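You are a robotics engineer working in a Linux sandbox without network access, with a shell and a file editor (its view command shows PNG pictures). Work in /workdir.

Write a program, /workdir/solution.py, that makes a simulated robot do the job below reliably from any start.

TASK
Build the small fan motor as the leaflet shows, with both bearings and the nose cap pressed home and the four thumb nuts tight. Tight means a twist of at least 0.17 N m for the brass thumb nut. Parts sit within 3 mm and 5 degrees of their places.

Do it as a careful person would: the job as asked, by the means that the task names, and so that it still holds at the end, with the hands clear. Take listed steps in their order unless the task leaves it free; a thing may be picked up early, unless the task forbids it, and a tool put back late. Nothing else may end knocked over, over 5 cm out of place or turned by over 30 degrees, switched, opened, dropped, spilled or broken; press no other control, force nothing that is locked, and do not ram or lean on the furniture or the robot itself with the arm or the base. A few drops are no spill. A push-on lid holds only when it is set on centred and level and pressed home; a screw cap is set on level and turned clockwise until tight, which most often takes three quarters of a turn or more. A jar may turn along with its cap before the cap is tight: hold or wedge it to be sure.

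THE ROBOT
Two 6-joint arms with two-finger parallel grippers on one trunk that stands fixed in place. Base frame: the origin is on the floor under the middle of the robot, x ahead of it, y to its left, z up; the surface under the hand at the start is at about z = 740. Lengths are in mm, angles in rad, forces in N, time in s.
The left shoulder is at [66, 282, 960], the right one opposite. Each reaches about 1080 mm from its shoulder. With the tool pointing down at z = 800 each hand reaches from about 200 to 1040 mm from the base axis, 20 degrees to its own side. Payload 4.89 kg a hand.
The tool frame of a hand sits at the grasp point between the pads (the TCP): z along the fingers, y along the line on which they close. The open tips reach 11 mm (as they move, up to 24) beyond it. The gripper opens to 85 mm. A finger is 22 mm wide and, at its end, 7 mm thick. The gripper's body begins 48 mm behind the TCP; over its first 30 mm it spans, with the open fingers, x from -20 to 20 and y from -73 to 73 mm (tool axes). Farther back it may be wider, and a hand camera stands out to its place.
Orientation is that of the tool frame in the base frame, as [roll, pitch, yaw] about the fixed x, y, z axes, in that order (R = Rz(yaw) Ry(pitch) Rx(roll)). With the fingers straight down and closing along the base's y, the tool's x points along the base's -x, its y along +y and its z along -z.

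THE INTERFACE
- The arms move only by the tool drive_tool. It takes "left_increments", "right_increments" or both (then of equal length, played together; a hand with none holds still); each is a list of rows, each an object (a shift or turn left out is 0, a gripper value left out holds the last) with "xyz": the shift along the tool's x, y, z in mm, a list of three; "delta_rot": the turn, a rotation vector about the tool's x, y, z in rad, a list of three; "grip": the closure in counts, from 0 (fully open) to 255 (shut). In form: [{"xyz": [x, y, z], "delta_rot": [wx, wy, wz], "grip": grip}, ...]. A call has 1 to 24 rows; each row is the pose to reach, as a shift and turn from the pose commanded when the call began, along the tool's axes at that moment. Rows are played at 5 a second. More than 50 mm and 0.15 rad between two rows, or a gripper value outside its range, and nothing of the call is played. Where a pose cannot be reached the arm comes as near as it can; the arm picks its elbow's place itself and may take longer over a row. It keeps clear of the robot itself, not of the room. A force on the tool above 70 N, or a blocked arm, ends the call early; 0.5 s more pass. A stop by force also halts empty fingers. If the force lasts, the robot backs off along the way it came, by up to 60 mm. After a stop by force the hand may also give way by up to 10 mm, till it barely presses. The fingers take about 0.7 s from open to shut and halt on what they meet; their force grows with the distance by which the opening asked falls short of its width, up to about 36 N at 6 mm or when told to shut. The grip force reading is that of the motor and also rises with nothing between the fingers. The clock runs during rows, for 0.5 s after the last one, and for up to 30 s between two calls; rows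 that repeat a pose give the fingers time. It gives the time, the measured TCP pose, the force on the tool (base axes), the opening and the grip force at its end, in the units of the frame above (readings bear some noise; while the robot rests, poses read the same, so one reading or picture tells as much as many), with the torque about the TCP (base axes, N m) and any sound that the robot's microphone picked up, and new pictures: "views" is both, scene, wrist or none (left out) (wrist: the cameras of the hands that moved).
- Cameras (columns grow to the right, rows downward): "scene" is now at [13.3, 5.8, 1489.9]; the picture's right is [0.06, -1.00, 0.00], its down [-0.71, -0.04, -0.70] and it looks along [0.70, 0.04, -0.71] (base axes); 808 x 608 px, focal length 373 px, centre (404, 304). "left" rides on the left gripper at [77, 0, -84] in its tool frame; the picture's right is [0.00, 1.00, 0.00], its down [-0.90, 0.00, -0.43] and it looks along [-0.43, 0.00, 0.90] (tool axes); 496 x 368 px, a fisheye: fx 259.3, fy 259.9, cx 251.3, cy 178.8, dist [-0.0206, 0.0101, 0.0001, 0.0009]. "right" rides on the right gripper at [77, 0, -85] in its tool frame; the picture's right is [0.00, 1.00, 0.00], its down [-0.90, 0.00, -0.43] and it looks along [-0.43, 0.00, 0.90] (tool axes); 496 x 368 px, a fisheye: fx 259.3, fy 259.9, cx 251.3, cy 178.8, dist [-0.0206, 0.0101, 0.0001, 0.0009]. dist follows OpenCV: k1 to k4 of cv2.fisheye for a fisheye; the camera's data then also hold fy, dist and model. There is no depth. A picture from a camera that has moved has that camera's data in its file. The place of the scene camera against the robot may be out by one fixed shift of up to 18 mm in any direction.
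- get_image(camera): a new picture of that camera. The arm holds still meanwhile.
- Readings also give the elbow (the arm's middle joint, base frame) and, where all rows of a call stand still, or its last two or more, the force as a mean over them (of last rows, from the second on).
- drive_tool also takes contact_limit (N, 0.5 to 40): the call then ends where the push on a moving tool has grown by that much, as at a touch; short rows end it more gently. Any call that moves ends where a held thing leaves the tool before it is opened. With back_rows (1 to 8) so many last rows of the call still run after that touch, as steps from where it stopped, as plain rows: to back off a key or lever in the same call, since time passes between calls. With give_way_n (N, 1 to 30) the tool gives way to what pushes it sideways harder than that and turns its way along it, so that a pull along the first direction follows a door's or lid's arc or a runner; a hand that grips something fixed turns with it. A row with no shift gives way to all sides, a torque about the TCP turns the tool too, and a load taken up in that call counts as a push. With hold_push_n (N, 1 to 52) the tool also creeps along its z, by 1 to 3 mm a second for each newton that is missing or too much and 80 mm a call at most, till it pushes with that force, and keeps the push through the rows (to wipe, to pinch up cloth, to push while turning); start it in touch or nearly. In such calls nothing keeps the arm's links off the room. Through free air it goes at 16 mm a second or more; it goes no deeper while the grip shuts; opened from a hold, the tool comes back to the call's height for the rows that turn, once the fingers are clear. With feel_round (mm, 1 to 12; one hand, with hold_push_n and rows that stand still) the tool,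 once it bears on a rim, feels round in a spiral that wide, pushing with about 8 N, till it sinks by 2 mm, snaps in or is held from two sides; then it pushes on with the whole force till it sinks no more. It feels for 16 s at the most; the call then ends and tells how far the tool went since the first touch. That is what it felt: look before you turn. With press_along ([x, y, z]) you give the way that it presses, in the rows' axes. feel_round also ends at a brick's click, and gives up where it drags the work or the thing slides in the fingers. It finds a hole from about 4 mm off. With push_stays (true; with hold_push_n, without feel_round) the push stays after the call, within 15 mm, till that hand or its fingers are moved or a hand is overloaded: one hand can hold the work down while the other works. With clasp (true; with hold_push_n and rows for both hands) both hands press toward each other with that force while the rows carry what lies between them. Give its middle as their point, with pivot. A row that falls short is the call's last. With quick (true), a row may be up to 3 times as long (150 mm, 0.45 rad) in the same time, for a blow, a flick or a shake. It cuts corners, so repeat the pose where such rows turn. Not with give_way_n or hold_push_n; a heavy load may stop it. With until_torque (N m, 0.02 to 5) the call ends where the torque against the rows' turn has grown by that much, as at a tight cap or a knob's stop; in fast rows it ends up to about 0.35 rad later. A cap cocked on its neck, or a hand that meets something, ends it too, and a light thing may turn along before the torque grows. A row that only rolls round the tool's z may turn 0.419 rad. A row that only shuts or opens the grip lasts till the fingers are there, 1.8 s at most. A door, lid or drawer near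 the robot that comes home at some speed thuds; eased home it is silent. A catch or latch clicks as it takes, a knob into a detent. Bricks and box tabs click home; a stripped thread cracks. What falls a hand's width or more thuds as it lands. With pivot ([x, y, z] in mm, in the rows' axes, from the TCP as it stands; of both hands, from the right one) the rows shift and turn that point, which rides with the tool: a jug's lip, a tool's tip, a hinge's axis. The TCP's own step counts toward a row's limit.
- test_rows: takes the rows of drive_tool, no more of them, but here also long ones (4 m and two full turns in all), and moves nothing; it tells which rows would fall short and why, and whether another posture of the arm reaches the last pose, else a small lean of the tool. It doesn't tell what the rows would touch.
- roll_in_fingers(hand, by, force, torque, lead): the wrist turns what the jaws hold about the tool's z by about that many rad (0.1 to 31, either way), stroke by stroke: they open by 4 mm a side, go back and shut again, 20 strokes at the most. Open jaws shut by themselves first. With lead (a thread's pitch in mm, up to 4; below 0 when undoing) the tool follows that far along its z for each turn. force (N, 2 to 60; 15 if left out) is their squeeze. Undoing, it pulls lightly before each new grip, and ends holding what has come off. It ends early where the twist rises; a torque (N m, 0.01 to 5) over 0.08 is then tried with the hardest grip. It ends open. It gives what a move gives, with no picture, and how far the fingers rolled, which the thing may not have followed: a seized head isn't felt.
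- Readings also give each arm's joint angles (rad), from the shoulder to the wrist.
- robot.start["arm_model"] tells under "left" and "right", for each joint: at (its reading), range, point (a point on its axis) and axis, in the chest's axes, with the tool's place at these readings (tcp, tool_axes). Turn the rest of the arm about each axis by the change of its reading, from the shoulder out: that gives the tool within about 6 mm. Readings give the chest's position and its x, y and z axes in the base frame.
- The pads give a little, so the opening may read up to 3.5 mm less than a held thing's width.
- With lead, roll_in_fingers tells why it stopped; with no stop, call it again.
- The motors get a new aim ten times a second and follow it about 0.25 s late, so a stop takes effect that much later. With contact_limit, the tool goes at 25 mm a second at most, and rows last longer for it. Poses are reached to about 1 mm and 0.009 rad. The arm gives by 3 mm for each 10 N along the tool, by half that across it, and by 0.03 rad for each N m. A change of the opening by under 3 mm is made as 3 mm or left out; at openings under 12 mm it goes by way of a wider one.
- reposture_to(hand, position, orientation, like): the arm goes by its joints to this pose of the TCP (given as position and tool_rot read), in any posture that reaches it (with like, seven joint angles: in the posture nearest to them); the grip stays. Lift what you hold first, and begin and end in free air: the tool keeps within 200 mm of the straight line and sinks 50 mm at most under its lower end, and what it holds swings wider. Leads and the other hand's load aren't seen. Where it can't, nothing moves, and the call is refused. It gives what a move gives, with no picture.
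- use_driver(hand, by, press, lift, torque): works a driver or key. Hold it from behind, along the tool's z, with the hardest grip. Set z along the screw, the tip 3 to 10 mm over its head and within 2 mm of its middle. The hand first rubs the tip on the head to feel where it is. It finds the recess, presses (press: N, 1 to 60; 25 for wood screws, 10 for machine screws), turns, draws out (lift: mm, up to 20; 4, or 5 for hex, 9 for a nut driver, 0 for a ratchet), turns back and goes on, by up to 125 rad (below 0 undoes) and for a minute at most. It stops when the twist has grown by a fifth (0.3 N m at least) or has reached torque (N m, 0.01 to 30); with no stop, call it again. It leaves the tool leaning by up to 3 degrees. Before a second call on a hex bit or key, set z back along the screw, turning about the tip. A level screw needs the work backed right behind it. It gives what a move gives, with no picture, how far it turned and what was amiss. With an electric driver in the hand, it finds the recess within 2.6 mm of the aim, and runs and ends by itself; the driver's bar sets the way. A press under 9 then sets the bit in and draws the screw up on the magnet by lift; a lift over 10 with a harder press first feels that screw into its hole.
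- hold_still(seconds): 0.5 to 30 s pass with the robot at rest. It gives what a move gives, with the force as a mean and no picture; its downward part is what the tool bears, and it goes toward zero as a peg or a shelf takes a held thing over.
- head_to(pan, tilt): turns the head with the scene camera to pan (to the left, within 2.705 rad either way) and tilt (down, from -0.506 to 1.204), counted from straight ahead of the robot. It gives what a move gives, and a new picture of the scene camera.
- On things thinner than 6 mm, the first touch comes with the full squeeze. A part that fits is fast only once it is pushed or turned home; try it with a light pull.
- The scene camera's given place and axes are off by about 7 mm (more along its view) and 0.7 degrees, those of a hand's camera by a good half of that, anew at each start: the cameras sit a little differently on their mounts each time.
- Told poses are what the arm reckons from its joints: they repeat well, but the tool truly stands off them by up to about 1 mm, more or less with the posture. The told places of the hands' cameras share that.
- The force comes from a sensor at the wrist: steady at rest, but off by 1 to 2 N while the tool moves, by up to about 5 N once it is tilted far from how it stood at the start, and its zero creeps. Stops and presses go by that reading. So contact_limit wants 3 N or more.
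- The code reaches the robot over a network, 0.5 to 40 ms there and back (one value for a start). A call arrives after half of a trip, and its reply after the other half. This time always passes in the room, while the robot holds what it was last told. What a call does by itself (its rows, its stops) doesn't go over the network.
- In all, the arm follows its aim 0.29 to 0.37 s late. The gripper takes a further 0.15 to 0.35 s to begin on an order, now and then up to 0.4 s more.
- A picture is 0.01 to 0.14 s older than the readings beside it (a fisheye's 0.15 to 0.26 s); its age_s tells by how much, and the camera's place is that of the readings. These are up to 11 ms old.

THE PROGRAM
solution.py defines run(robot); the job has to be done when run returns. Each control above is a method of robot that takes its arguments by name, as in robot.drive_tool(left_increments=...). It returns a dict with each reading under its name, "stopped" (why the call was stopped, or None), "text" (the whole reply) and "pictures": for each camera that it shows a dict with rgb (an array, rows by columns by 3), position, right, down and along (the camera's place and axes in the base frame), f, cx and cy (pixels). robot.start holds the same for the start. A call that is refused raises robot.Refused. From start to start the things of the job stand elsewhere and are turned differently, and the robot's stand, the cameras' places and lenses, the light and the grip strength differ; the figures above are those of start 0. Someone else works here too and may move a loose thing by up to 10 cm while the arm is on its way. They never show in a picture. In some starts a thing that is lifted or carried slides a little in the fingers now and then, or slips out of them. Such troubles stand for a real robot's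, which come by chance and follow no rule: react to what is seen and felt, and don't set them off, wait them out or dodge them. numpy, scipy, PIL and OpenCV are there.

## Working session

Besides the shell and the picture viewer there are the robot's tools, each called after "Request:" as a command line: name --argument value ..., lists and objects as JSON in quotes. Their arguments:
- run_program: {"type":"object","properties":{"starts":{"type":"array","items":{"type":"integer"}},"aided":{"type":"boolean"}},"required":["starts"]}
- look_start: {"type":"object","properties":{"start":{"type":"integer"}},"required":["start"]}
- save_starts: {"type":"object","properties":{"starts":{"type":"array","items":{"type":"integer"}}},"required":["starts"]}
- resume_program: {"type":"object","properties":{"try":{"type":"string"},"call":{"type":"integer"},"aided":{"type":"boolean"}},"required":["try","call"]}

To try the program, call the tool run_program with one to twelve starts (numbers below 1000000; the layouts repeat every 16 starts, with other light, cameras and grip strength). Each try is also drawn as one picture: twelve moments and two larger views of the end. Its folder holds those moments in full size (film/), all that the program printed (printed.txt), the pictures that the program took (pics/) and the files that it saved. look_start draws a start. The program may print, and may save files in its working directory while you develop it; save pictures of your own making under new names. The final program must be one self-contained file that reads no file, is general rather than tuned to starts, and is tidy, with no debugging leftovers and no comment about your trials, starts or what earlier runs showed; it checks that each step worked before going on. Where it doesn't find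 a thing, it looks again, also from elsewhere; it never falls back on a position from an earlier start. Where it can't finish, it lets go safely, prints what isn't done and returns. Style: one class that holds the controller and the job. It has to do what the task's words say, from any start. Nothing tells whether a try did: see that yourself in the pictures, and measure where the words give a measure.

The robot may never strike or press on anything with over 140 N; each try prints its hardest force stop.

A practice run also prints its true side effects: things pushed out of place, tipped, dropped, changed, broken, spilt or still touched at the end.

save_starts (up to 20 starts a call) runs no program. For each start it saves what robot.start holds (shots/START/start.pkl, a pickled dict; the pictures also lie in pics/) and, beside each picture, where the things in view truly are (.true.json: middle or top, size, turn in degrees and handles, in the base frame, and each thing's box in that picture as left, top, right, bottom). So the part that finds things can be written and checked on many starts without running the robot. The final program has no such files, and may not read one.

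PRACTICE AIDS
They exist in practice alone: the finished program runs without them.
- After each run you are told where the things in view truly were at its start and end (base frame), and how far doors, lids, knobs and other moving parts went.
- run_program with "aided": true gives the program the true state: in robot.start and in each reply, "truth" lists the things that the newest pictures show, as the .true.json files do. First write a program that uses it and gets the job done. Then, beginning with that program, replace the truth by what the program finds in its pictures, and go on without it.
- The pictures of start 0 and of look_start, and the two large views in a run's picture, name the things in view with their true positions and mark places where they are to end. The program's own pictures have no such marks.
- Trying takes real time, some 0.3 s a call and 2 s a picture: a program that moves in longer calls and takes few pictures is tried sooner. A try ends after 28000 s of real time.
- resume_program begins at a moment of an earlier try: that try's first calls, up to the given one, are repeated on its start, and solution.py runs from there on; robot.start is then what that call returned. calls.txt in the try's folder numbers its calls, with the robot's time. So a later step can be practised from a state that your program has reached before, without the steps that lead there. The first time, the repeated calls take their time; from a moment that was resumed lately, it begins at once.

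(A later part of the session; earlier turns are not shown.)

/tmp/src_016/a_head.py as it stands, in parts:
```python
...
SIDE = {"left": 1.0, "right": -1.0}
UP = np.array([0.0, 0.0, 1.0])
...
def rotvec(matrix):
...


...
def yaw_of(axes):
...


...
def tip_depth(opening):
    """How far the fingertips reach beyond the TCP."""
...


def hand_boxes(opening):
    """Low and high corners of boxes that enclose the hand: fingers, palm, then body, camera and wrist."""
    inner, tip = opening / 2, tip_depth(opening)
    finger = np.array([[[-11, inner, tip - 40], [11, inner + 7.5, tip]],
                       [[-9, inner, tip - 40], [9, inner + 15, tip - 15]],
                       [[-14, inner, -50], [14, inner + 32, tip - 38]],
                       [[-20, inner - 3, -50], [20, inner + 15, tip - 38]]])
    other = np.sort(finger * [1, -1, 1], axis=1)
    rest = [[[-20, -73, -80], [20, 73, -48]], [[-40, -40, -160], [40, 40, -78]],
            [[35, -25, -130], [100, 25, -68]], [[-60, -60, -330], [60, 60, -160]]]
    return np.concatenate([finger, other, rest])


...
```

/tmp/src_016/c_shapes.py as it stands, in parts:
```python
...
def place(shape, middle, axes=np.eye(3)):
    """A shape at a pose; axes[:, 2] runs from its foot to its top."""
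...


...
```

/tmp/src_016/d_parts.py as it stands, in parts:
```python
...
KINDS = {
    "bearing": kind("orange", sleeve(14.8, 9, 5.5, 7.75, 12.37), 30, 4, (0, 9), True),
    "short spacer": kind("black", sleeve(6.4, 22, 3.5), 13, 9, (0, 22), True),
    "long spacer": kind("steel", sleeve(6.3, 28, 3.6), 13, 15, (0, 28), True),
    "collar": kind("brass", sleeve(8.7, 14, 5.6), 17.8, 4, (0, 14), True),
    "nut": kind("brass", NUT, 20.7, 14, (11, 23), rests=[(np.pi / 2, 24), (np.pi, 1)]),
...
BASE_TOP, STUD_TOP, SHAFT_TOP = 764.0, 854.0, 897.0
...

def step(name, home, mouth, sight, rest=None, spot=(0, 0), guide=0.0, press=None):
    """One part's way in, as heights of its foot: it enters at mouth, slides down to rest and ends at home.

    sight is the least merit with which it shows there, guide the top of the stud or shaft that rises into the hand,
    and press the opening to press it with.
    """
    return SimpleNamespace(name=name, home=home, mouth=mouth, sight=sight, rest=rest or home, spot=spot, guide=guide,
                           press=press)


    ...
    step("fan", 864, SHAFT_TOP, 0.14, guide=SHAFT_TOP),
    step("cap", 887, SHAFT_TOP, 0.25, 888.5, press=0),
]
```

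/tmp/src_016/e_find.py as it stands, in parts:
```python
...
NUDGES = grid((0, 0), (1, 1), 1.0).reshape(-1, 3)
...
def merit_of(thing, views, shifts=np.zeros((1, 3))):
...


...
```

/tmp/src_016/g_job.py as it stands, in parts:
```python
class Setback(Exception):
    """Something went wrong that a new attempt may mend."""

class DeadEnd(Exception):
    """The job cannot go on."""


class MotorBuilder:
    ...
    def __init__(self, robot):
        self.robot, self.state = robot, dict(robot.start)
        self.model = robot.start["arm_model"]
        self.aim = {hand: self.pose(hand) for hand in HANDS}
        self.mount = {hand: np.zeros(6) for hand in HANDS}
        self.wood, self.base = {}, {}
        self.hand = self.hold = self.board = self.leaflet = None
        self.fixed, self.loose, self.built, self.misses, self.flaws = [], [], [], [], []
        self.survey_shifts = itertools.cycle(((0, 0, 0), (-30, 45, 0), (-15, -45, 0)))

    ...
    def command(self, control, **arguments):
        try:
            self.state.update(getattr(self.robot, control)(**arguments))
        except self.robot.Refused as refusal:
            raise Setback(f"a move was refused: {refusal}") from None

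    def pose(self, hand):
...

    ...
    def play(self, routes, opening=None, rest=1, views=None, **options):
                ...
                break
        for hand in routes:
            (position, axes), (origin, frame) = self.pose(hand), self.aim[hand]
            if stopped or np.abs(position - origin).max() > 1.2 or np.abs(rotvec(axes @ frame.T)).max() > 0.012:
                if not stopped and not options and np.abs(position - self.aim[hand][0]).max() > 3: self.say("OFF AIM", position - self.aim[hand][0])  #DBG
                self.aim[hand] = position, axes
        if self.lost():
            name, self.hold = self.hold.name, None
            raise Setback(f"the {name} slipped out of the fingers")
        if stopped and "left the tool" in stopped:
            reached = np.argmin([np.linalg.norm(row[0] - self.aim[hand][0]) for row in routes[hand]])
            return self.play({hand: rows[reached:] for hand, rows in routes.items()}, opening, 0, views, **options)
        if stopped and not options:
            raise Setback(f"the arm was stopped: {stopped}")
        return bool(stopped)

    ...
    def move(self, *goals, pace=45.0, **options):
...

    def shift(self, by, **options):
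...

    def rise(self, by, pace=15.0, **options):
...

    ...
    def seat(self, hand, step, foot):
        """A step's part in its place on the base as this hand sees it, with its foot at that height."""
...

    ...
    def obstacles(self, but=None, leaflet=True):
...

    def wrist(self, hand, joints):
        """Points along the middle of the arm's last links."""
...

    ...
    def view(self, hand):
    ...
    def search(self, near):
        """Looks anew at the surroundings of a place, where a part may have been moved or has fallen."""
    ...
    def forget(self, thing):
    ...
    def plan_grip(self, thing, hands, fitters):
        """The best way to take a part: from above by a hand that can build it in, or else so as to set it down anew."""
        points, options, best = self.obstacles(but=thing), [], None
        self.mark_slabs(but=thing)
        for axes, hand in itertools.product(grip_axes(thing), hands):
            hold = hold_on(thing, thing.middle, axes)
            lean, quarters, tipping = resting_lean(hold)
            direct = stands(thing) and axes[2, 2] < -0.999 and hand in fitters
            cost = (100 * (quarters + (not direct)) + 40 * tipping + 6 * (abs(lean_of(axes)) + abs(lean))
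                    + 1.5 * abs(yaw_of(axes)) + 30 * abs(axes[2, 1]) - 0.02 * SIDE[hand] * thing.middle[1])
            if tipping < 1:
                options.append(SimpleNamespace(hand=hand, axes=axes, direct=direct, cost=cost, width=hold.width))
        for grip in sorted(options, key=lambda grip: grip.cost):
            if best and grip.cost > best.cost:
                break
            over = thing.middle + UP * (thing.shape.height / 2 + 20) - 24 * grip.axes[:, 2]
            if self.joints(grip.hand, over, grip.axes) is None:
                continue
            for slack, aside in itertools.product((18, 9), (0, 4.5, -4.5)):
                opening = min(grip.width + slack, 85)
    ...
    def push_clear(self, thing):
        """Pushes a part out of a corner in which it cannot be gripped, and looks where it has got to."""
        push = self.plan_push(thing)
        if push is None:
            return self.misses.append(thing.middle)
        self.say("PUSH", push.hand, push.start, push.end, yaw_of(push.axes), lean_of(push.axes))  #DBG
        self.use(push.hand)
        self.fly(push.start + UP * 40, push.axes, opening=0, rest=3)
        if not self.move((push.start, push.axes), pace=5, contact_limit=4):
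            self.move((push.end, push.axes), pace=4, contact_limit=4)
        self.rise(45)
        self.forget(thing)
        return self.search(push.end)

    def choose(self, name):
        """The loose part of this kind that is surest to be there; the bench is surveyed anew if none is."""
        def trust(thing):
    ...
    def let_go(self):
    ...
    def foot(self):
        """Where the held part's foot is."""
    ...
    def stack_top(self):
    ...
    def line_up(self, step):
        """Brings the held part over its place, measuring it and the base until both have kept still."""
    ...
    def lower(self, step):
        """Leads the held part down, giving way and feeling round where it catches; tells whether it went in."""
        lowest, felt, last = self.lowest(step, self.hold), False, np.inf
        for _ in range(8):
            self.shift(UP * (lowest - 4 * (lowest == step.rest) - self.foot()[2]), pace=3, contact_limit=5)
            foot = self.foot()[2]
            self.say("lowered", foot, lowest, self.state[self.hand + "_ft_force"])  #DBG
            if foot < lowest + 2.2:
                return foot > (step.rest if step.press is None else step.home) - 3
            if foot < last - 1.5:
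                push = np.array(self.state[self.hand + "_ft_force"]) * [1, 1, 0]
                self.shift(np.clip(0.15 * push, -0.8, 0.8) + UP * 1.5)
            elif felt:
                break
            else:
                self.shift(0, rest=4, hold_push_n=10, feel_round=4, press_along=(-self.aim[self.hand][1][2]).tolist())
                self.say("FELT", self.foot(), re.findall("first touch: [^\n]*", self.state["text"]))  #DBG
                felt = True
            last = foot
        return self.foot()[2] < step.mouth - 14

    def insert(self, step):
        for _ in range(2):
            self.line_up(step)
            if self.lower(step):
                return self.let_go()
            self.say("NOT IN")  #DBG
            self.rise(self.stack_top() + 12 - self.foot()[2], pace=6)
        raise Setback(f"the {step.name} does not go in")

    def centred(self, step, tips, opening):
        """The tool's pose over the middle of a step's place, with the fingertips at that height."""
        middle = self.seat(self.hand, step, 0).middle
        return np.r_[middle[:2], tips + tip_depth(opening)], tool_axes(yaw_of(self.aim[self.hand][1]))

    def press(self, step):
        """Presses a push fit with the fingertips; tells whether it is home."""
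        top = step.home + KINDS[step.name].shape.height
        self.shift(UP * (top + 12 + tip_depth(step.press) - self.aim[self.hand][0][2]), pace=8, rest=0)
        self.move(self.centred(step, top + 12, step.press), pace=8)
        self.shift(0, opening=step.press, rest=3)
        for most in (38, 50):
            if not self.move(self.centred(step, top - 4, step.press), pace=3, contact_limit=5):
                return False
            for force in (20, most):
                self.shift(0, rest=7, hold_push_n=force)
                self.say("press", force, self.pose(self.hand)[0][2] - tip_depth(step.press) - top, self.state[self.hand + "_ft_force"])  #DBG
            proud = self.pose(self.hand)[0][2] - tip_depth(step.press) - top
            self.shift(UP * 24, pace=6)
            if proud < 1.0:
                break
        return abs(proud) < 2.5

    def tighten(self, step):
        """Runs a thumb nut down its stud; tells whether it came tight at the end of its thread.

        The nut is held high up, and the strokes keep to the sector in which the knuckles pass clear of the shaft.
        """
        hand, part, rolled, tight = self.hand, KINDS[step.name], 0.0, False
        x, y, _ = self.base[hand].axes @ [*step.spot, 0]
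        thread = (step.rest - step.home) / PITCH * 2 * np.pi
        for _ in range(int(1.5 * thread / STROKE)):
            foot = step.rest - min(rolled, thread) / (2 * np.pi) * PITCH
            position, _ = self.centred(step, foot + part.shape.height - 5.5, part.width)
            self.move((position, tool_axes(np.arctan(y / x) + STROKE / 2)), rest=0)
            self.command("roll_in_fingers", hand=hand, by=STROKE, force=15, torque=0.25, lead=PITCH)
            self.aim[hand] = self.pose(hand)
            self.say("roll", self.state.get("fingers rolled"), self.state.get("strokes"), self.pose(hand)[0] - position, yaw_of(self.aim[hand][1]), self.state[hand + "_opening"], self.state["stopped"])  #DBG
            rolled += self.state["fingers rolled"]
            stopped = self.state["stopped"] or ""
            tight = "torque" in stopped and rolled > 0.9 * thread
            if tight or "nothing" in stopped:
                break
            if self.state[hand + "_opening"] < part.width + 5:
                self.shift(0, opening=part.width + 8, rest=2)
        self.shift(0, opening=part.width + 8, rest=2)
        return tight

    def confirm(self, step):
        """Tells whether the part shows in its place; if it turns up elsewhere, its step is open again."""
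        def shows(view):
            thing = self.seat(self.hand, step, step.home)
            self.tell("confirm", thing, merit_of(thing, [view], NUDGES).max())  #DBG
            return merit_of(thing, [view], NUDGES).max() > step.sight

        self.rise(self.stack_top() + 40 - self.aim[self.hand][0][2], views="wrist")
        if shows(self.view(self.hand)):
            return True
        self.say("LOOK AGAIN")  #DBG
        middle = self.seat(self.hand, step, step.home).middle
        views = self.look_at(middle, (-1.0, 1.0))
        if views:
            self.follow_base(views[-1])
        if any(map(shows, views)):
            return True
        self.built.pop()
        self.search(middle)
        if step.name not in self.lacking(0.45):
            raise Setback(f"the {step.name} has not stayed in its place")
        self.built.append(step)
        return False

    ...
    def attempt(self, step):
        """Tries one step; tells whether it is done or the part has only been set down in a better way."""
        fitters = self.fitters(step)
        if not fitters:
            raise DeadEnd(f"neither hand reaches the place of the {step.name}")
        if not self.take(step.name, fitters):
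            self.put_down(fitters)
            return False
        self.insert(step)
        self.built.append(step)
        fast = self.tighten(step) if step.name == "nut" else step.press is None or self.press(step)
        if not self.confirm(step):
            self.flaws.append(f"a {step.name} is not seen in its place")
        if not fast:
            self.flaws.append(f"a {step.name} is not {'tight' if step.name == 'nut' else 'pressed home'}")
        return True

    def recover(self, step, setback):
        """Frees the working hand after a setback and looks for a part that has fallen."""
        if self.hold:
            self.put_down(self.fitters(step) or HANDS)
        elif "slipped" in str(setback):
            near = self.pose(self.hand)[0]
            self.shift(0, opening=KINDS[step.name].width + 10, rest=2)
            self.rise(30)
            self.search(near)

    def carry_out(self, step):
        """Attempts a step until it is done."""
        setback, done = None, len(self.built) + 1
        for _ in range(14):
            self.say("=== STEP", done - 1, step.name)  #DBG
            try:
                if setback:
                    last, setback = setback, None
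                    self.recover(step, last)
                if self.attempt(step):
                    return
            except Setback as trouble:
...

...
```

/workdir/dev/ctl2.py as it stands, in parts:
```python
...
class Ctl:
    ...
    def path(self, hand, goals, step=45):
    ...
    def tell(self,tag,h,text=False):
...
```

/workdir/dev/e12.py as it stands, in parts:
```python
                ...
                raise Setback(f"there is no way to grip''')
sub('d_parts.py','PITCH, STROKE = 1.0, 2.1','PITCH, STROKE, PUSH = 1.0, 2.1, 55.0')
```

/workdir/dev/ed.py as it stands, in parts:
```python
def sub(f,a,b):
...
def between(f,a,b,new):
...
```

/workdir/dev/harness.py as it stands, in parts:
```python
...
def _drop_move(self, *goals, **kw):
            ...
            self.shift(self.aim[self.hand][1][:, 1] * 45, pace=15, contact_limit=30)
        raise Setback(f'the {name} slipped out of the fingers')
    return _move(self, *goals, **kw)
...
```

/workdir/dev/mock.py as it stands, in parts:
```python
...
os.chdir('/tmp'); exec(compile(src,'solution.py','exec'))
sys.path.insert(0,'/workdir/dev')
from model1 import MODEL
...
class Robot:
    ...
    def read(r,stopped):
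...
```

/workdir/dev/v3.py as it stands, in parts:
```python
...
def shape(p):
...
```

View /tmp/ph.png

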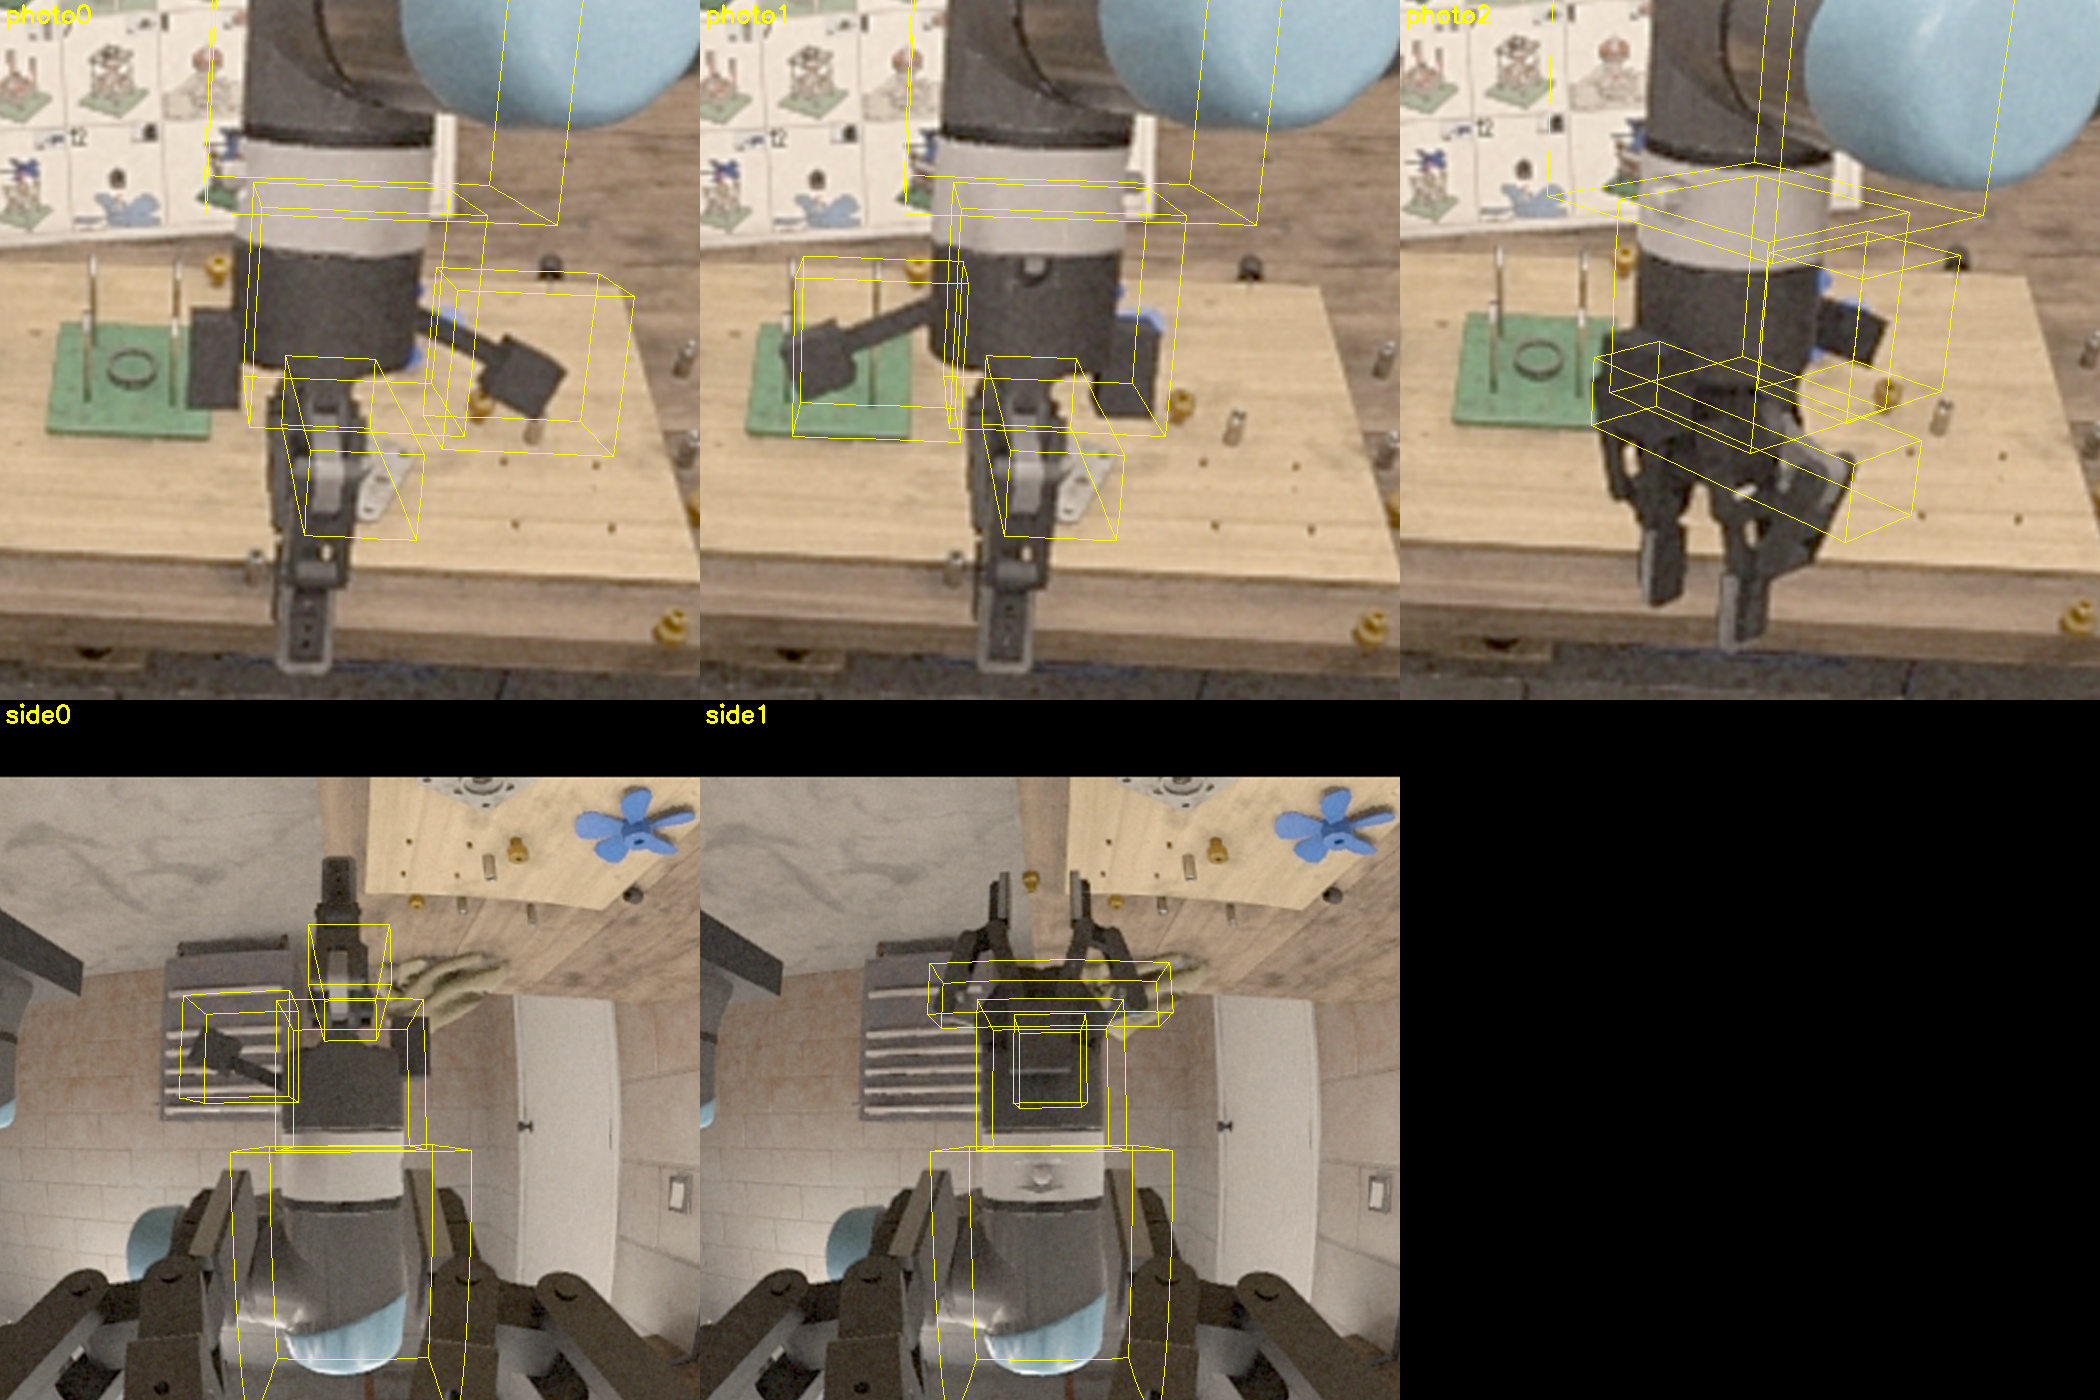

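```bash
cd /workdir; cat src/b_cam.py | sed -n 25,59p; grep -n "hand_boxes" src/*.py; cat dev/ed.py; for r in 015_start58 015_start48; do grep -n -A28 "=== STEP 19" runs/$r/log.txt | tail -22 | cut -c1-220; done
```

```text
def remount(view, mount):
    view.mount = mount
    view.origin = view.told_origin + view.told_axes @ mount[:3]
    view.axes = view.told_axes @ turn(mount[3:] / 200)


def hide(view, points, margin=3):
    """Leaves the hull of these points out of the usable part of the picture."""
    hidden = np.zeros(view.free.shape, np.uint8)
    cv2.fillConvexPoly(hidden, cv2.convexHull(project(view, points).round().astype(np.int32)), 1)
    view.free[cv2.dilate(hidden, np.ones((2 * margin + 1,) * 2)) > 0] = 0


def mask_hand(view, position, axes, opening):
    for box in corners(hand_boxes(opening)[:9]) @ axes.T + position:
        lines = box[:, None, None] + np.linspace(0, 1, 4)[:, None] * (box - box[:, None])[:, :, None]
        hide(view, lines.reshape(-1, 3))


def project(view, points):
    q = (points - view.origin) @ view.axes
    radius = np.hypot(q[..., 0], q[..., 1]) + 1e-9
    angle = np.arctan2(radius, q[..., 2])
    bent = angle * np.polyval([*view.dist[::-1], 1.0], angle * angle)
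    return q[..., :2] * (bent / radius)[..., None] * view.focal + view.centre


def sample(image, pixels):
    """Bilinear look-up at pixels of any shape (..., 2); zero outside the picture."""
    flat = pixels.reshape(-1, 2).astype(np.float32)
    grid = np.pad(flat, ((0, -len(flat) % 512), (0, 0))).reshape(-1, 512, 2)
    values = cv2.remap(image, grid, None, cv2.INTER_LINEAR).reshape(-1, *image.shape[2:])
    return values[:len(flat)].reshape(pixels.shape[:-1] + image.shape[2:])
src/a_head.py:89:def hand_boxes(opening):
src/b_cam.py:41:    for box in corners(hand_boxes(opening)[:9]) @ axes.T + position:
src/f_grip.py:101:    boxes = hand_boxes(opening)
src/g_job.py:127:        body = np.vstack([lattice(*box) for box in hand_boxes(self.hold.width if self.hold else 85)])
src/g_job.py:218:        body = corners(hand_boxes(opening)[8:]).reshape(-1, 3) @ axes.T + position
def sub(f,a,b):
    f='/workdir/src/'+f; s=open(f).read(); assert s.count(a)==1,(f,s.count(a),a); open(f,'w').write(s.replace(a,b))
def between(f,a,b,new):
    f='/workdir/src/'+f; s=open(f).read(); assert s.count(a)==1,(f,s.count(a),a); i=s.index(a); j=s.index(b,i+len(a)) if b else len(s); open(f,'w').write(s[:i]+new+s[j:])
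519:c668 v180 t2586 r7674 === STEP 19 cap
520-c672 v182 t2604 r7702 examine cap [ 840.2 -163.9  763.5] tilt 0 m 0.73  [-0.16  0.37 -0.  ] (0.57 0.66)
521-c672 v182 t2604 r7704 plan right True [ 840.24 -163.87  780.69] 0.52 -0.00 40 (14.44 9.21 1.02 0) -2.49
522-c674 v183 t2615 r7723 examine cap [ 840.3 -163.9  763.5] tilt 0 m 0.77  [ 0.08 -0.02  0.  ] (0.57 0.66 0.59)
523-c674 v183 t2615 r7725 plan right True [ 840.32 -163.89  780.69] 0.52 -0.00 40 (14.51 9.21 1.02 0) -2.49
524-c676 v183 t2621 r7733 at part cap [ 840.3 -163.9  763.5] tilt 0 m 0.77  [-0.22 -0.41 -0.09]
525-c677 v183 t2623 r7741 held name=cap middle=[-0.44  0.   17.2 ] axes=[[-1.  0. -0.]| [ 0.  1.  0.]| [ 0.  0. -1.]] width=22 lean=0.00 twist=0.00 21.30 38.50
526-c678 v183 t2625 r7745 fly [878. 921. 921. 932. 937. 937. 937.] 13 ([ 789. -164.] [ 708. -119.] [ 708. -119.])
527-c680 v184 t2632 r7763 carried cap [ 708.7 -119.6  920. ] tilt 0 m 0.00 
528-c680 v184 t2632 r7763 hold cap [ 0.03  0.   -0.78] 0.01 0.34
529-c680 v184 t2632 r7763 base [0.03 0.26 0.  ] -1.23 0.67
530-c682 v184 t2634 r7767 mouth cap [ 708.4 -119.6  913.1] tilt 0 m 0.00  [ 0.13  0.5  -0.  ] 0.00
531-c684 v184 t2637 r7776 STOP stopped in row 7 (right hand): the force on the tool changed by as much as was asked; the commanded pose now l [ 708.8 -119.   917. ] (-0.20 0.80 -0.30) 21.30
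532-c684 v184 t2637 r7776 lowered 888.30 888.50 (-0.20 0.80 -0.30)
533-c689 v184 t2646 r7791 STOP stopped in row 7 (right hand): the force on the tool changed by as much as was asked; the commanded pose now l [ 708.6 -118.7  934.2] (-0.10 0.60 0.20) 0.00
534-   SOUND 690 snap
535-c690 v184 t2648 r7807 press 20 -0.61 (-1.60 -0.70 18.70)
536-c691 v184 t2650 r7820 press 38 -0.71 (-5.10 -2.40 37.80)
537-c692 v184 t2652 r7828 OFF AIM [ -0.1  -0.1 -20.6]
538-c693 v185 t2654 r7832 confirm cap [ 708.6 -119.1  898.5] tilt 0 m 0.00  0.54
572-c761 v209 t2938 r7935 plan right True [ 729.96 -182.74  780.69] -0.00 -0.00 40 (20.00 9.21 1.49 0) -3.65
573-c763 v209 t2942 r7940 at part cap [ 730.  -182.7  763.5] tilt 0 m 0.82  [ 0.54 -0.06  0.01]
574-c764 v209 t2944 r7946 held name=cap middle=[ 0.51  0.   17.2 ] axes=[[-1.  0.  0.]| [ 0.  1.  0.]| [-0.  0. -1.]] width=22 lean=-0.00 twist=0.00 21.60 34.30
575-c765 v209 t2946 r7951 fly [813. 813. 844. 916. 921. 937. 937. 937.] 15 ([ 730. -183.] [816. -94.] [812.  31.] [812.  31.])
576-c767 v210 t2954 r7964 carried cap [811.2  31.2 920.6] tilt 0 m 0.00 
577-c767 v210 t2954 r7964 hold cap [ 0.03  0.   -0.19] 0.00 0.34
578-c767 v210 t2954 r7964 base [0.06 0.48 0.  ] 1.72 0.73
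579-c769 v210 t2956 r7969 mouth cap [812.1  31.3 914.3] tilt 0 m 0.00  [-0.45  0.5  -0.  ] 0.00
580-c771 v210 t2959 r7979 STOP stopped in row 6 (right hand): the force on the tool changed by as much as was asked; the commanded pose now l [812.3  32.4 923.4] (-0.20 2.40 -2.00) 21.60
581-c771 v210 t2959 r7979 lowered 894.70 888.50 (-0.20 2.40 -2.00)
582-c773 v210 t2961 r7991 STOP stopped in row 3 (right hand): the force on the tool changed by as much as was asked; the commanded pose now l [812.1  31.8 923.2] (1.20 2.30 -2.90) 21.60
583-c773 v210 t2961 r7991 lowered 894.50 888.50 (1.20 2.30 -2.90)
584-   SOUND 774 snap
585-c774 v210 t2964 r8004 STOP stopped in row 5 (right hand): it sank and bears again, or is held from two sides; the commanded pose is now t [812.3  31.4 915.9] (0.00 2.40 -1.00) 21.60
586-c774 v210 t2964 r8004 FELT [811.87  31.5  887.2 ] (first touch: [0.4, -0.6, -7.3])
587-c775 v210 t2965 r8010 STOP stopped in row 3 (right hand): the force on the tool changed by as much as was asked; the commanded pose now l [812.3  31.3 915.9] (-0.10 2.70 -0.90) 21.60
588-c775 v210 t2965 r8010 lowered 887.20 888.50 (-0.10 2.70 -0.90)
589-c780 v210 t2973 r8023 STOP stopped in row 7 (right hand): the force on the tool changed by as much as was asked; the commanded pose now l [811.5  31.7 934.4] (-0.60 2.60 -1.00) 0.00
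590-c781 v210 t2976 r8032 press 20 0.39 (-3.20 1.00 20.40)
591-c782 v210 t2978 r8042 press 38 0.29 (-4.40 -0.10 37.40)
592-c783 v210 t2980 r8050 OFF AIM [  0.2   0.  -23.7]
593-c784 v211 t2981 r8054 confirm cap [811.6  31.8 898.5] tilt 0 m 0.00  0.54
```

```bash
cd /workdir; grep -n "def merit_of" -A45 src/e_find.py; grep -n "NUDGES" src/[a-f]*.py; grep -h "confirm" runs/015_*/log.txt runs/014_*/log.txt | awk '{n=$6; if (n=="short"||n=="long") n=n"_sp"; print n, $NF}' | sort | awk '{a[$1]=a[$1]" "$2} END{for(k in a){n=split(a[k],v," "); print k, n, v[1],v[2],v[3],v[int(n/2)],v[n]}}'
```

```text
135:def merit_of(thing, views, shifts=np.zeros((1, 3))):
136-    total, length = support(thing, views, shifts)
137-    return total / (length + 20)
138-
139-
140-def match(name, xy, span, views, board):
141-    """The best pose of this kind with its heart within span of xy, and its merit."""
142-    shape, heart = KINDS[name].shape, KINDS[name].heart
143-    shifts = grid((0, 0), (span, span), 1.25).reshape(-1, 3)
144-    level = ground(board, np.r_[xy[:2], 0.0])
145-    steps = UP * (ground(board, shifts + np.r_[xy[:2], 0.0]) - level)[:, None]
146-    trials = []
147-    for axes, leaning in attitudes(name, board, xy):
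148-        thing = place(shape, [xy[0], xy[1], TABLE_Z if leaning else level], axes)
149-        thing.middle += np.r_[axes[:2, 2] * (shape.height / 2 - heart), low_point(thing)]
150-        moves = shifts if leaning else shifts + steps
151-        merits = merit_of(thing, views, moves)
152-        thing.middle += moves[merits.argmax()]
153-        thing.merit = merits.max()
154-        trials.append(thing)
155-    trials = sorted(trials, key=lambda thing: -thing.merit)[:2]
156-    for thing in trials:
157-        settle(thing, views, board)
158-        thing.name, thing.merit = name, merit_of(thing, views)[0]
159-    return max(trials, key=lambda thing: thing.merit)
160-
161-
162-def colour_fit(thing, views):
163-    """How well the thing's colour suits its kind, in the better half of the views, for others may show glare."""
164-    shape = thing.shape
165-    rings = [shape.ring(0.72 * shape.radius, z * shape.height)[0] for z in (0.55, 0.7, 0.85)]
166-    points = to_base(thing, np.vstack(rings))
167-    shades = np.array([tones(sample(view.rgb, project(view, points))) - view.wood for view in views])
168-    return np.sort(likeness(np.median(shades, axis=1), KINDS[thing.name].colour))[len(views) // 2:].mean()
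169-
170-
171-def fan_axes(fan, views):
172-    """The fan's axes, turned so that a blade points along their -y."""
173-    points = np.vstack([fan.shape.ring(radius, 9)[0] for radius in (40, 46, 52)])
174-    blue = colour_map(views, "blue", to_base(fan, points))
175-    blade = np.angle((blue * np.exp(5j * np.arctan2(points[:, 1], points[:, 0]))).sum()) / 5
176-    return fan.axes @ turn(UP * wrap(blade + np.pi / 2 - 0.015, 2 * np.pi / 5))
177-
178-
179-def identify(names, xy, span, views, board):
180-    """Whichever of these kinds best explains what lies at xy; colour counts in its merit."""
src/e_find.py:64:NUDGES = grid((0, 0), (1, 1), 1.0).reshape(-1, 3)
short_sp 96 0.40 0.41 0.41 0.46 0.50
rotor 24 0.53 0.53 0.53 0.57 0.60
fan 21 0.17 0.19 0.19 0.22 0.29
cap 21 0.51 0.51 0.52 0.53 0.55
nut 87 0.57 0.59 0.59 0.62 0.66
plate 22 0.49 0.51 0.51 0.56 0.59
long_sp 94 0.26 0.27 0.27 0.38 0.48
stator 24 0.56 0.57 0.58 0.59 0.62
bearing 46 0.49 0.50 0.50 0.74 0.80
collar 21 0.30 0.31 0.33 0.36 0.40
```

```bash
cd /workdir; python3 - <<'E'
import glob,re,numpy as np
for step in ('0 bearing','12 bearing','19 cap'):
    print('==',step)
    rows=[]
    for f in sorted(glob.glob('runs/01[2-5]_*/log.txt')):
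        L=open(f).read().split('\n'); on=False; out=[]
        for l in L:
            if '=== STEP' in l: on=l.endswith('STEP '+step)
            if not on: continue
            m=re.search(r' lowered ([\d.]+)',l)
            if m: out.append('L'+m[1][:-1])
            if 'SOUND' in l: out.append('<'+l.split()[-1]+'>')
            if 'FELT' in l: out.append('F')
            m=re.search(r' press (\d+) ([-\d.]+)',l)
            if m: out.append(f'P{m[1]}:{float(m[2]):.1f}')
        if out: rows.append(' '.join(out))
    print(' | '.join(rows))
E
```

```text
== 0 bearing
L772.8 P20:0.8 P37:-0.2 | L774.3 L772.6 P20:1.1 P37:-0.0 | L773.8 P20:1.2 P37:0.1 | L771.6 P20:-0.1 <snap> P38:-0.7 | L772.4 P20:1.0 <snap> P38:0.3 | L772.4 P20:1.0 <snap> P38:-0.0 | L774.0 P20:1.1 <snap> P38:-0.1 | L772.2 P20:1.3 <snap> P38:0.2 | L772.7 P20:0.8 <snap> P38:-0.1 | L774.5 L772.4 P20:0.9 <snap> P38:-0.1 | L772.2 P20:0.9 <snap> P38:0.1 | L772.7 P20:1.2 <snap> P38:0.3 | L772.0 P20:0.8 <snap> P38:-0.3 | L771.5 P20:0.6 <snap> P38:-0.5 | L772.5 P20:1.5 <snap> P38:0.5 | L771.6 P20:0.1 <snap> P38:-0.7 | L774.2 L774.0 P20:1.2 <snap> P38:0.3 | L772.1 P20:1.3 <snap> P38:0.2 | L772.6 P20:1.1 <snap> P38:-0.0 | L773.8 P20:2.0 <snap> P38:0.8 | L772.6 P20:0.7 <snap> P38:-0.1 | L772.1 P20:1.0 <snap> P38:0.2 | L774.6 L774.3 F L772.0 P20:0.8 <snap> P38:-0.2 | L772.2 P20:0.7 <snap> P38:-0.2 | L772.9 P20:1.1 <snap> P38:0.3 | L774.0 P20:1.3 <snap> P38:0.3 | L772.8 P20:1.8 <snap> P38:0.5 | L772.8 P20:1.5 <snap> P38:0.4 | L772.2 P20:0.7 <snap> P38:-0.3 | L771.7 P20:0.7 <snap> P38:-0.3 | L772.7 P20:0.9 <snap> P38:-0.0 | L772.5 P20:1.1 <snap> P38:-0.0 | L773.2 P20:1.5 <snap> P38:0.4 | L772.4 P20:1.0 <snap> P38:0.1 | L772.3 P20:1.0 <snap> P38:-0.3 | L772.3 P20:0.8 <snap> P38:0.1 | L772.9 P20:1.2 <snap> P38:0.3 | L772.0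 P20:1.1 <snap> P38:0.2 | L772.4 P20:1.1 <snap> P38:-0.0
== 12 bearing
L843.0 P20:0.8 P37:-0.1 | L845.9 P20:1.3 P37:0.2 | L843.0 P20:0.2 <snap> P38:-0.6 | L843.9 P20:1.2 <snap> P38:0.2 | L844.7 P20:1.0 <snap> P38:0.0 | L844.3 P20:1.2 <snap> P38:0.0 | L846.0 P20:1.3 <snap> P38:0.3 | L844.3 P20:1.1 <snap> P38:0.0 | L844.3 P20:1.1 <snap> P38:0.2 | L844.1 P20:1.2 <snap> P38:0.3 | L843.9 P20:0.7 <snap> P38:-0.4 | L846.6 L844.1 P20:0.5 <snap> P38:-0.4 | L844.0 P20:1.1 <snap> P38:-0.1 | L843.2 P20:0.5 <snap> P38:-0.6 | L844.5 P20:1.3 <snap> P38:0.3 | L843.8 P20:1.4 <snap> P38:0.3 | L844.9 P20:2.0 <snap> P38:1.2 P20:1.1 P50:0.9 | L844.1 P20:0.7 <snap> P38:0.0 | L845.9 P20:1.4 <snap> P38:0.0 | L846.3 L844.1 P20:1.0 <snap> P38:0.0 | L844.1 P20:0.8 <snap> P38:-0.1 | L846.2 L844.7 P20:1.3 <snap> P38:0.5 | L845.9 P20:1.2 <snap> P38:0.3 | L845.2 P20:1.5 <snap> P38:0.5 | L846.4 L843.9 P20:0.8 <snap> P38:-0.2 | L843.8 P20:0.7 <snap> P38:-0.4 | L844.3 P20:1.3 <snap> P38:0.1 | L844.4 P20:1.0 <snap> P38:0.0 | L845.2 P20:1.7 <snap> P38:0.6 | L845.1 P20:1.2 <snap> P38:0.2 | L843.9 P20:0.9 <snap> P38:0.1 | L845.9 P20:1.1 <snap> P38:0.5 | L844.5 P20:1.2 <snap> P38:0.3 | L843.9 P20:1.1 <snap> P38:0.3 | L844.2 P20:1.0 <snap> P38:0.1
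== 19 cap
L888.3 P20:1.4 P37:1.2 | L894.8 L894.7 F L887.1 P20:0.1 P37:0.1 | L888.4 <snap> P20:1.7 P38:1.5 P20:1.7 P50:1.4 | L888.3 <snap> P20:1.3 P38:1.2 P20:1.5 P50:1.3 | L888.4 <snap> P20:0.5 P38:0.4 | L888.3 <snap> P20:1.2 P38:1.0 | L894.7 L894.1 <snap> F L887.0 P20:-0.5 P38:-0.7 | L888.5 <snap> P20:0.3 P38:0.1 | L888.7 <snap> P20:1.4 P38:1.3 P20:1.6 P50:1.1 | <thud> <thud> | L894.6 L894.3 F L888.5 <snap> P20:0.4 P38:0.3 | L889.8 <snap> P20:0.2 P38:0.1 | L890.0 <snap> P20:0.3 P38:0.1 | L887.9 <snap> P20:2.3 P38:2.2 P20:2.0 P50:1.8 | <thud> L888.2 <snap> P20:1.3 P38:1.2 P20:1.2 P50:1.0 | L888.4 <snap> P20:1.2 P38:1.0 | L889.5 <snap> P20:-0.2 P38:-0.4 | L888.3 <snap> P20:1.2 P38:1.1 P20:1.3 P50:1.1 | L889.6 <snap> P20:0.3 P38:0.2 | L894.7 L894.5 <snap> F L887.2 P20:0.4 P38:0.3 | L888.3 <snap> P20:0.2 P38:-0.0 | L888.0 <snap> P20:-0.2 P38:-0.3 | L889.7 <snap> P20:0.1 P38:-0.1 | L888.4 <snap> P20:0.5 P38:0.3 | L894.1 L888.3 <snap> P20:0.7 P38:0.6 | L889.4 <snap> P20:0.2 P38:0.1 | L888.3 <snap> P20:-0.6 P38:-0.7 | L888.1 <snap> P20:-0.7 P38:-0.9 | L888.4 <snap> P20:0.4 P38:0.3 | L895.7 L895.6 F L889.5 <snap> P20:0.5 P38:0.4 | L889.5 <snap> P20:0.1 P38:-0.0
```

```bash
cd /workdir; cat > /tmp/e.py <<'E'
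import sys; sys.path.insert(0,'/workdir/dev')
from ed import *
# hand model: the housing on the gripper's back
sub('a_head.py','''    """Low and high corners of boxes that enclose the hand: fingers, palm, then body, camera and wrist."""''',
 '''    """Low and high corners of boxes that enclose the hand: fingers, palm, then body, socket, camera and wrist."""''')
sub('a_head.py','''    rest = [[[-20, -73, -80], [20, 73, -48]], [[-40, -40, -160], [40, 40, -78]],
''','''    rest = [[[-20, -73, -80], [20, 73, -48]], [[-40, -40, -160], [40, 40, -78]], [[-59, -28, -120], [-35, 28, -72]],
''')
# steps
sub('d_parts.py','''def step(name, home, mouth, sight, rest=None, spot=(0, 0), guide=0.0, press=None):''',
 '''def step(name, home, mouth, sight, rest=None, spot=(0, 0), guide=0.0, press=None, sink=4.0):''')
sub('d_parts.py','''    and press the opening to press it with.
    """
    return SimpleNamespace(name=name, home=home, mouth=mouth, sight=sight, rest=rest or home, spot=spot, guide=guide,
                           press=press)
''','''    press the opening to press it with, and sink how far below rest the hand feels for the bottom. That is nothing
    for a light fit, which a short bump would snap fast before it is fully home.
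    """
    return SimpleNamespace(name=name, home=home, mouth=mouth, sight=sight, rest=rest or home, spot=spot, guide=guide,
                           press=press, sink=sink, bottom=rest if rest and press is None else home)
''')
sub('d_parts.py','''step("cap", 887, SHAFT_TOP, 0.25, 888.5, press=0),''','''step("cap", 887, SHAFT_TOP, 0.25, 890.5, press=0, sink=0),''')
G='g_job.py'
sub(G,'''class DeadEnd(Exception):''','''class Slip(Setback):
    """The held part has left the fingers."""


class DeadEnd(Exception):''')
sub(G,'''        self.fixed, self.loose, self.built, self.misses, self.flaws = [], [], [], [], []
''','''        self.fixed, self.loose, self.built, self.flaws = [], [], [], []
        self.misses, self.balks, self.sounds = [], [], []
''')
sub(G,'''            self.state.update(getattr(self.robot, control)(**arguments))
        except self.robot.Refused as refusal:
            raise Setback(f"a move was refused: {refusal}") from None
''','''            reply = getattr(self.robot, control)(**arguments)
        except self.robot.Refused as refusal:
            raise Setback(f"a move was refused: {refusal}") from None
        self.state.update(reply)
        self.sounds.append(str(reply.get("heard")))
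''')
sub(G,'''            raise Setback(f"the {name} slipped out of the fingers")''','''            raise Slip(f"the {name} slipped out of the fingers")''')
sub(G,'''        elif "slipped" in str(setback):''','''        elif isinstance(setback, Slip):''')
# a grip that was blocked is not the first choice again
sub(G,'''        points, options, best = self.obstacles(but=thing), [], None
''','''        points, options, best = self.obstacles(but=thing), [], None
        balked = [axes for middle, axes in self.balks if np.linalg.norm((thing.middle - middle)[:2]) < 12]
''')
sub(G,'''                    + 1.5 * abs(yaw_of(axes)) + 30 * abs(axes[2, 1]) - 0.02 * SIDE[hand] * thing.middle[1])
''','''                    + 1.5 * abs(yaw_of(axes)) + 30 * abs(axes[2, 1]) - 0.02 * SIDE[hand] * thing.middle[1]
                    + 20 * sum(max(1 - np.linalg.norm(rotvec(axes @ other.T)), 0) for other in balked))
''')
sub(G,'''            self.forget(thing)
            self.misses.append(thing.middle)
            self.search(thing.middle)
            raise Setback(f"the fingers missed the {thing.name}")''','''            self.forget(thing)
            self.misses.append(thing.middle)
            self.balks.append((thing.middle, grip.axes))
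            self.search(thing.middle)
            raise Setback(f"the fingers missed the {thing.name}")''')
# lowering, slipping in, pressing
sub(G,'''            self.shift(UP * (lowest - 4 * (lowest == step.rest) - self.foot()[2]), pace=3, contact_limit=5)
''','''            self.shift(UP * min(lowest - step.sink * (lowest == step.rest) - self.foot()[2], 0), pace=3, contact_limit=5)
''')
sub(G,'''                return foot > (step.rest if step.press is None else step.home) - 3
''','''                return foot > step.bottom - 3
''')
between(G,'''    def insert(self, step):''','''    def centred(''','''    def insert(self, step):
        """Puts the held part in its place and lets go of it."""
        for _ in range(2):
            self.line_up(step)
            if self.lower(step):
                return self.let_go()
            self.say("NOT IN")  #DBG
            self.rise(self.stack_top() + 12 - self.foot()[2], pace=6)
        raise Setback(f"the {step.name} does not go in")

    def view_down(self, step):
        """A view of a step's place from just over it."""
        top = max(self.stack_top(), step.home + KINDS[step.name].shape.height)
        self.rise(top + 40 - self.aim[self.hand][0][2], views="wrist")
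        return self.view(self.hand)

    def shows(self, step, foot, view):
        """Tells whether the view shows a step's part in its place with its foot at that height."""
        thing = self.seat(self.hand, step, foot)
        self.tell("confirm", thing, merit_of(thing, [view], NUDGES).max())  #DBG
        return merit_of(thing, [view], NUDGES).max() > step.sight

    def slid_in(self, step):
        """Tells whether a part that has just left the fingers has slid down into its place."""
        if np.linalg.norm((self.pose(self.hand)[0] - self.seat(self.hand, step, 0).middle)[:2]) > 25:
            return False
        self.shift(0, opening=KINDS[step.name].width + 10, rest=2)
        return self.shows(step, step.bottom, self.view_down(step))

''')
between(G,'''        for most in (38, 50):''','''    def tighten(''','''        for most in (38, 50):
            self.move(self.centred(step, top + 3, step.press), pace=3, contact_limit=5)
            for force in (20, most):
                self.shift(0, rest=7, hold_push_n=force)
                self.say("press", force, self.pose(self.hand)[0][2] - tip_depth(step.press) - top, self.state[self.hand + "_ft_force"])  #DBG
                proud = self.pose(self.hand)[0][2] - tip_depth(step.press) - top
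                if proud < -2.5:
                    break
            self.shift(UP * 24, pace=6)
            snapped = any("snap" in sound for sound in self.sounds)
            if snapped and proud < 1.0 or proud < -2.5:
                break
        return snapped and abs(proud) < 2.5

''')
between(G,'''        def shows(view):''','''        self.say("LOOK AGAIN")''','''        if self.shows(step, step.home, self.view_down(step)):
            return True
''')
sub(G,'''        if any(map(shows, views)):''','''        if any(self.shows(step, step.home, view) for view in views):''')
sub(G,'''        self.insert(step)
        self.built.append(step)
''','''        try:
            self.insert(step)
        except Slip:
            if not self.slid_in(step):
                raise
        self.built.append(step)
''')
sub(G,'''        setback, done = None, len(self.built) + 1
''','''        setback, done, self.sounds = None, len(self.built) + 1, []
''')
E
python3 /tmp/e.py && sed -i "s/raise Setback(f'the {name} slipped/raise Slip(f'the {name} slipped/" dev/harness.py && grep -n "def press" -A24 src/g_job.py; grep -n "heard" -r runs/017_start78/calls.txt | head -3; head -c 1500 runs/017_start78/calls.txt
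```

```text
724:    def press(self, step):
725-        """Presses a push fit with the fingertips; tells whether it is home."""
726-        top = step.home + KINDS[step.name].shape.height
727-        self.shift(UP * (top + 12 + tip_depth(step.press) - self.aim[self.hand][0][2]), pace=8, rest=0)
728-        self.move(self.centred(step, top + 12, step.press), pace=8)
729-        self.shift(0, opening=step.press, rest=3)
730-        for most in (38, 50):
731-            self.move(self.centred(step, top + 3, step.press), pace=3, contact_limit=5)
732-            for force in (20, most):
733-                self.shift(0, rest=7, hold_push_n=force)
734-                self.say("press", force, self.pose(self.hand)[0][2] - tip_depth(step.press) - top, self.state[self.hand + "_ft_force"])  #DBG
735-                proud = self.pose(self.hand)[0][2] - tip_depth(step.press) - top
736-                if proud < -2.5:
737-                    break
738-            self.shift(UP * 24, pace=6)
739-            snapped = any("snap" in sound for sound in self.sounds)
740-            if snapped and proud < 1.0 or proud < -2.5:
741-                break
742-        return snapped and abs(proud) < 2.5
743-
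744-    def tighten(self, step):
745-        """Runs a thumb nut down its stud; tells whether it came tight at the end of its thread.
746-
747-        The nut is held high up, and the strokes keep to the sector in which the knuckles pass clear of the shaft.
748-        """
1 2.3 s drive_tool
2 5.7 s drive_tool
3 7.6 s drive_tool
4 12.0 s drive_tool
5 14.7 s drive_tool
6 17.5 s drive_tool
7 20.2 s drive_tool
8 23.0 s drive_tool
9 27.3 s drive_tool
10 31.4 s drive_tool
11 34.9 s drive_tool
12 36.9 s drive_tool
13 41.5 s drive_tool
14 44.2 s drive_tool
15 47.2 s drive_tool
16 50.1 s drive_tool
17 53.1 s drive_tool
18 57.4 s drive_tool
19 61.5 s drive_tool
20 65.0 s drive_tool
21 66.9 s drive_tool
22 68.9 s drive_tool
23 70.7 s drive_tool
24 72.7 s drive_tool
25 74.6 s drive_tool
26 76.2 s drive_tool
27 78.2 s drive_tool
28 80.1 s drive_tool
29 81.7 s drive_tool
30 83.7 s drive_tool
31 85.7 s drive_tool
32 89.6 s drive_tool
33 124.8 s drive_tool
34 128.8 s drive_tool
35 132.5 s drive_tool
36 138.7 s drive_tool
37 141.6 s drive_tool
38 144.1 s drive_tool
39 146.1 s drive_tool
40 148.0 s drive_tool
41 152.9 s drive_tool
42 157.2 s drive_tool
43 161.5 s drive_tool
44 162.7 s drive_tool
45 167.2 s drive_tool
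46 168.4 s drive_tool
47 170.1 s drive_tool
48 171.8 s drive_tool
49 173.2 s drive_tool
50 174.5 s drive_tool
51 176.6 s drive_tool
52 178.3 s drive_tool
53 180.7 s drive_tool
54 183.0 s drive_tool
55 184.9 s drive_tool
56 187.2 s drive_tool
57 193.7 s drive_tool
58 197.7 s drive_tool
59 201.4 s drive_tool
60 208.0 s drive_tool
61 210.9 s drive_tool
62 213.5 s drive_tool
63 215.6 s drive_tool
64 217.5 s drive_tool
65 223.2 s drive_tool
66 228.5 s drive_tool
67 229.7 s drive_tool
68 231.0 s drive_tool
69 232.2 s drive_tool
70 233.8 s drive_tool
71 2
```

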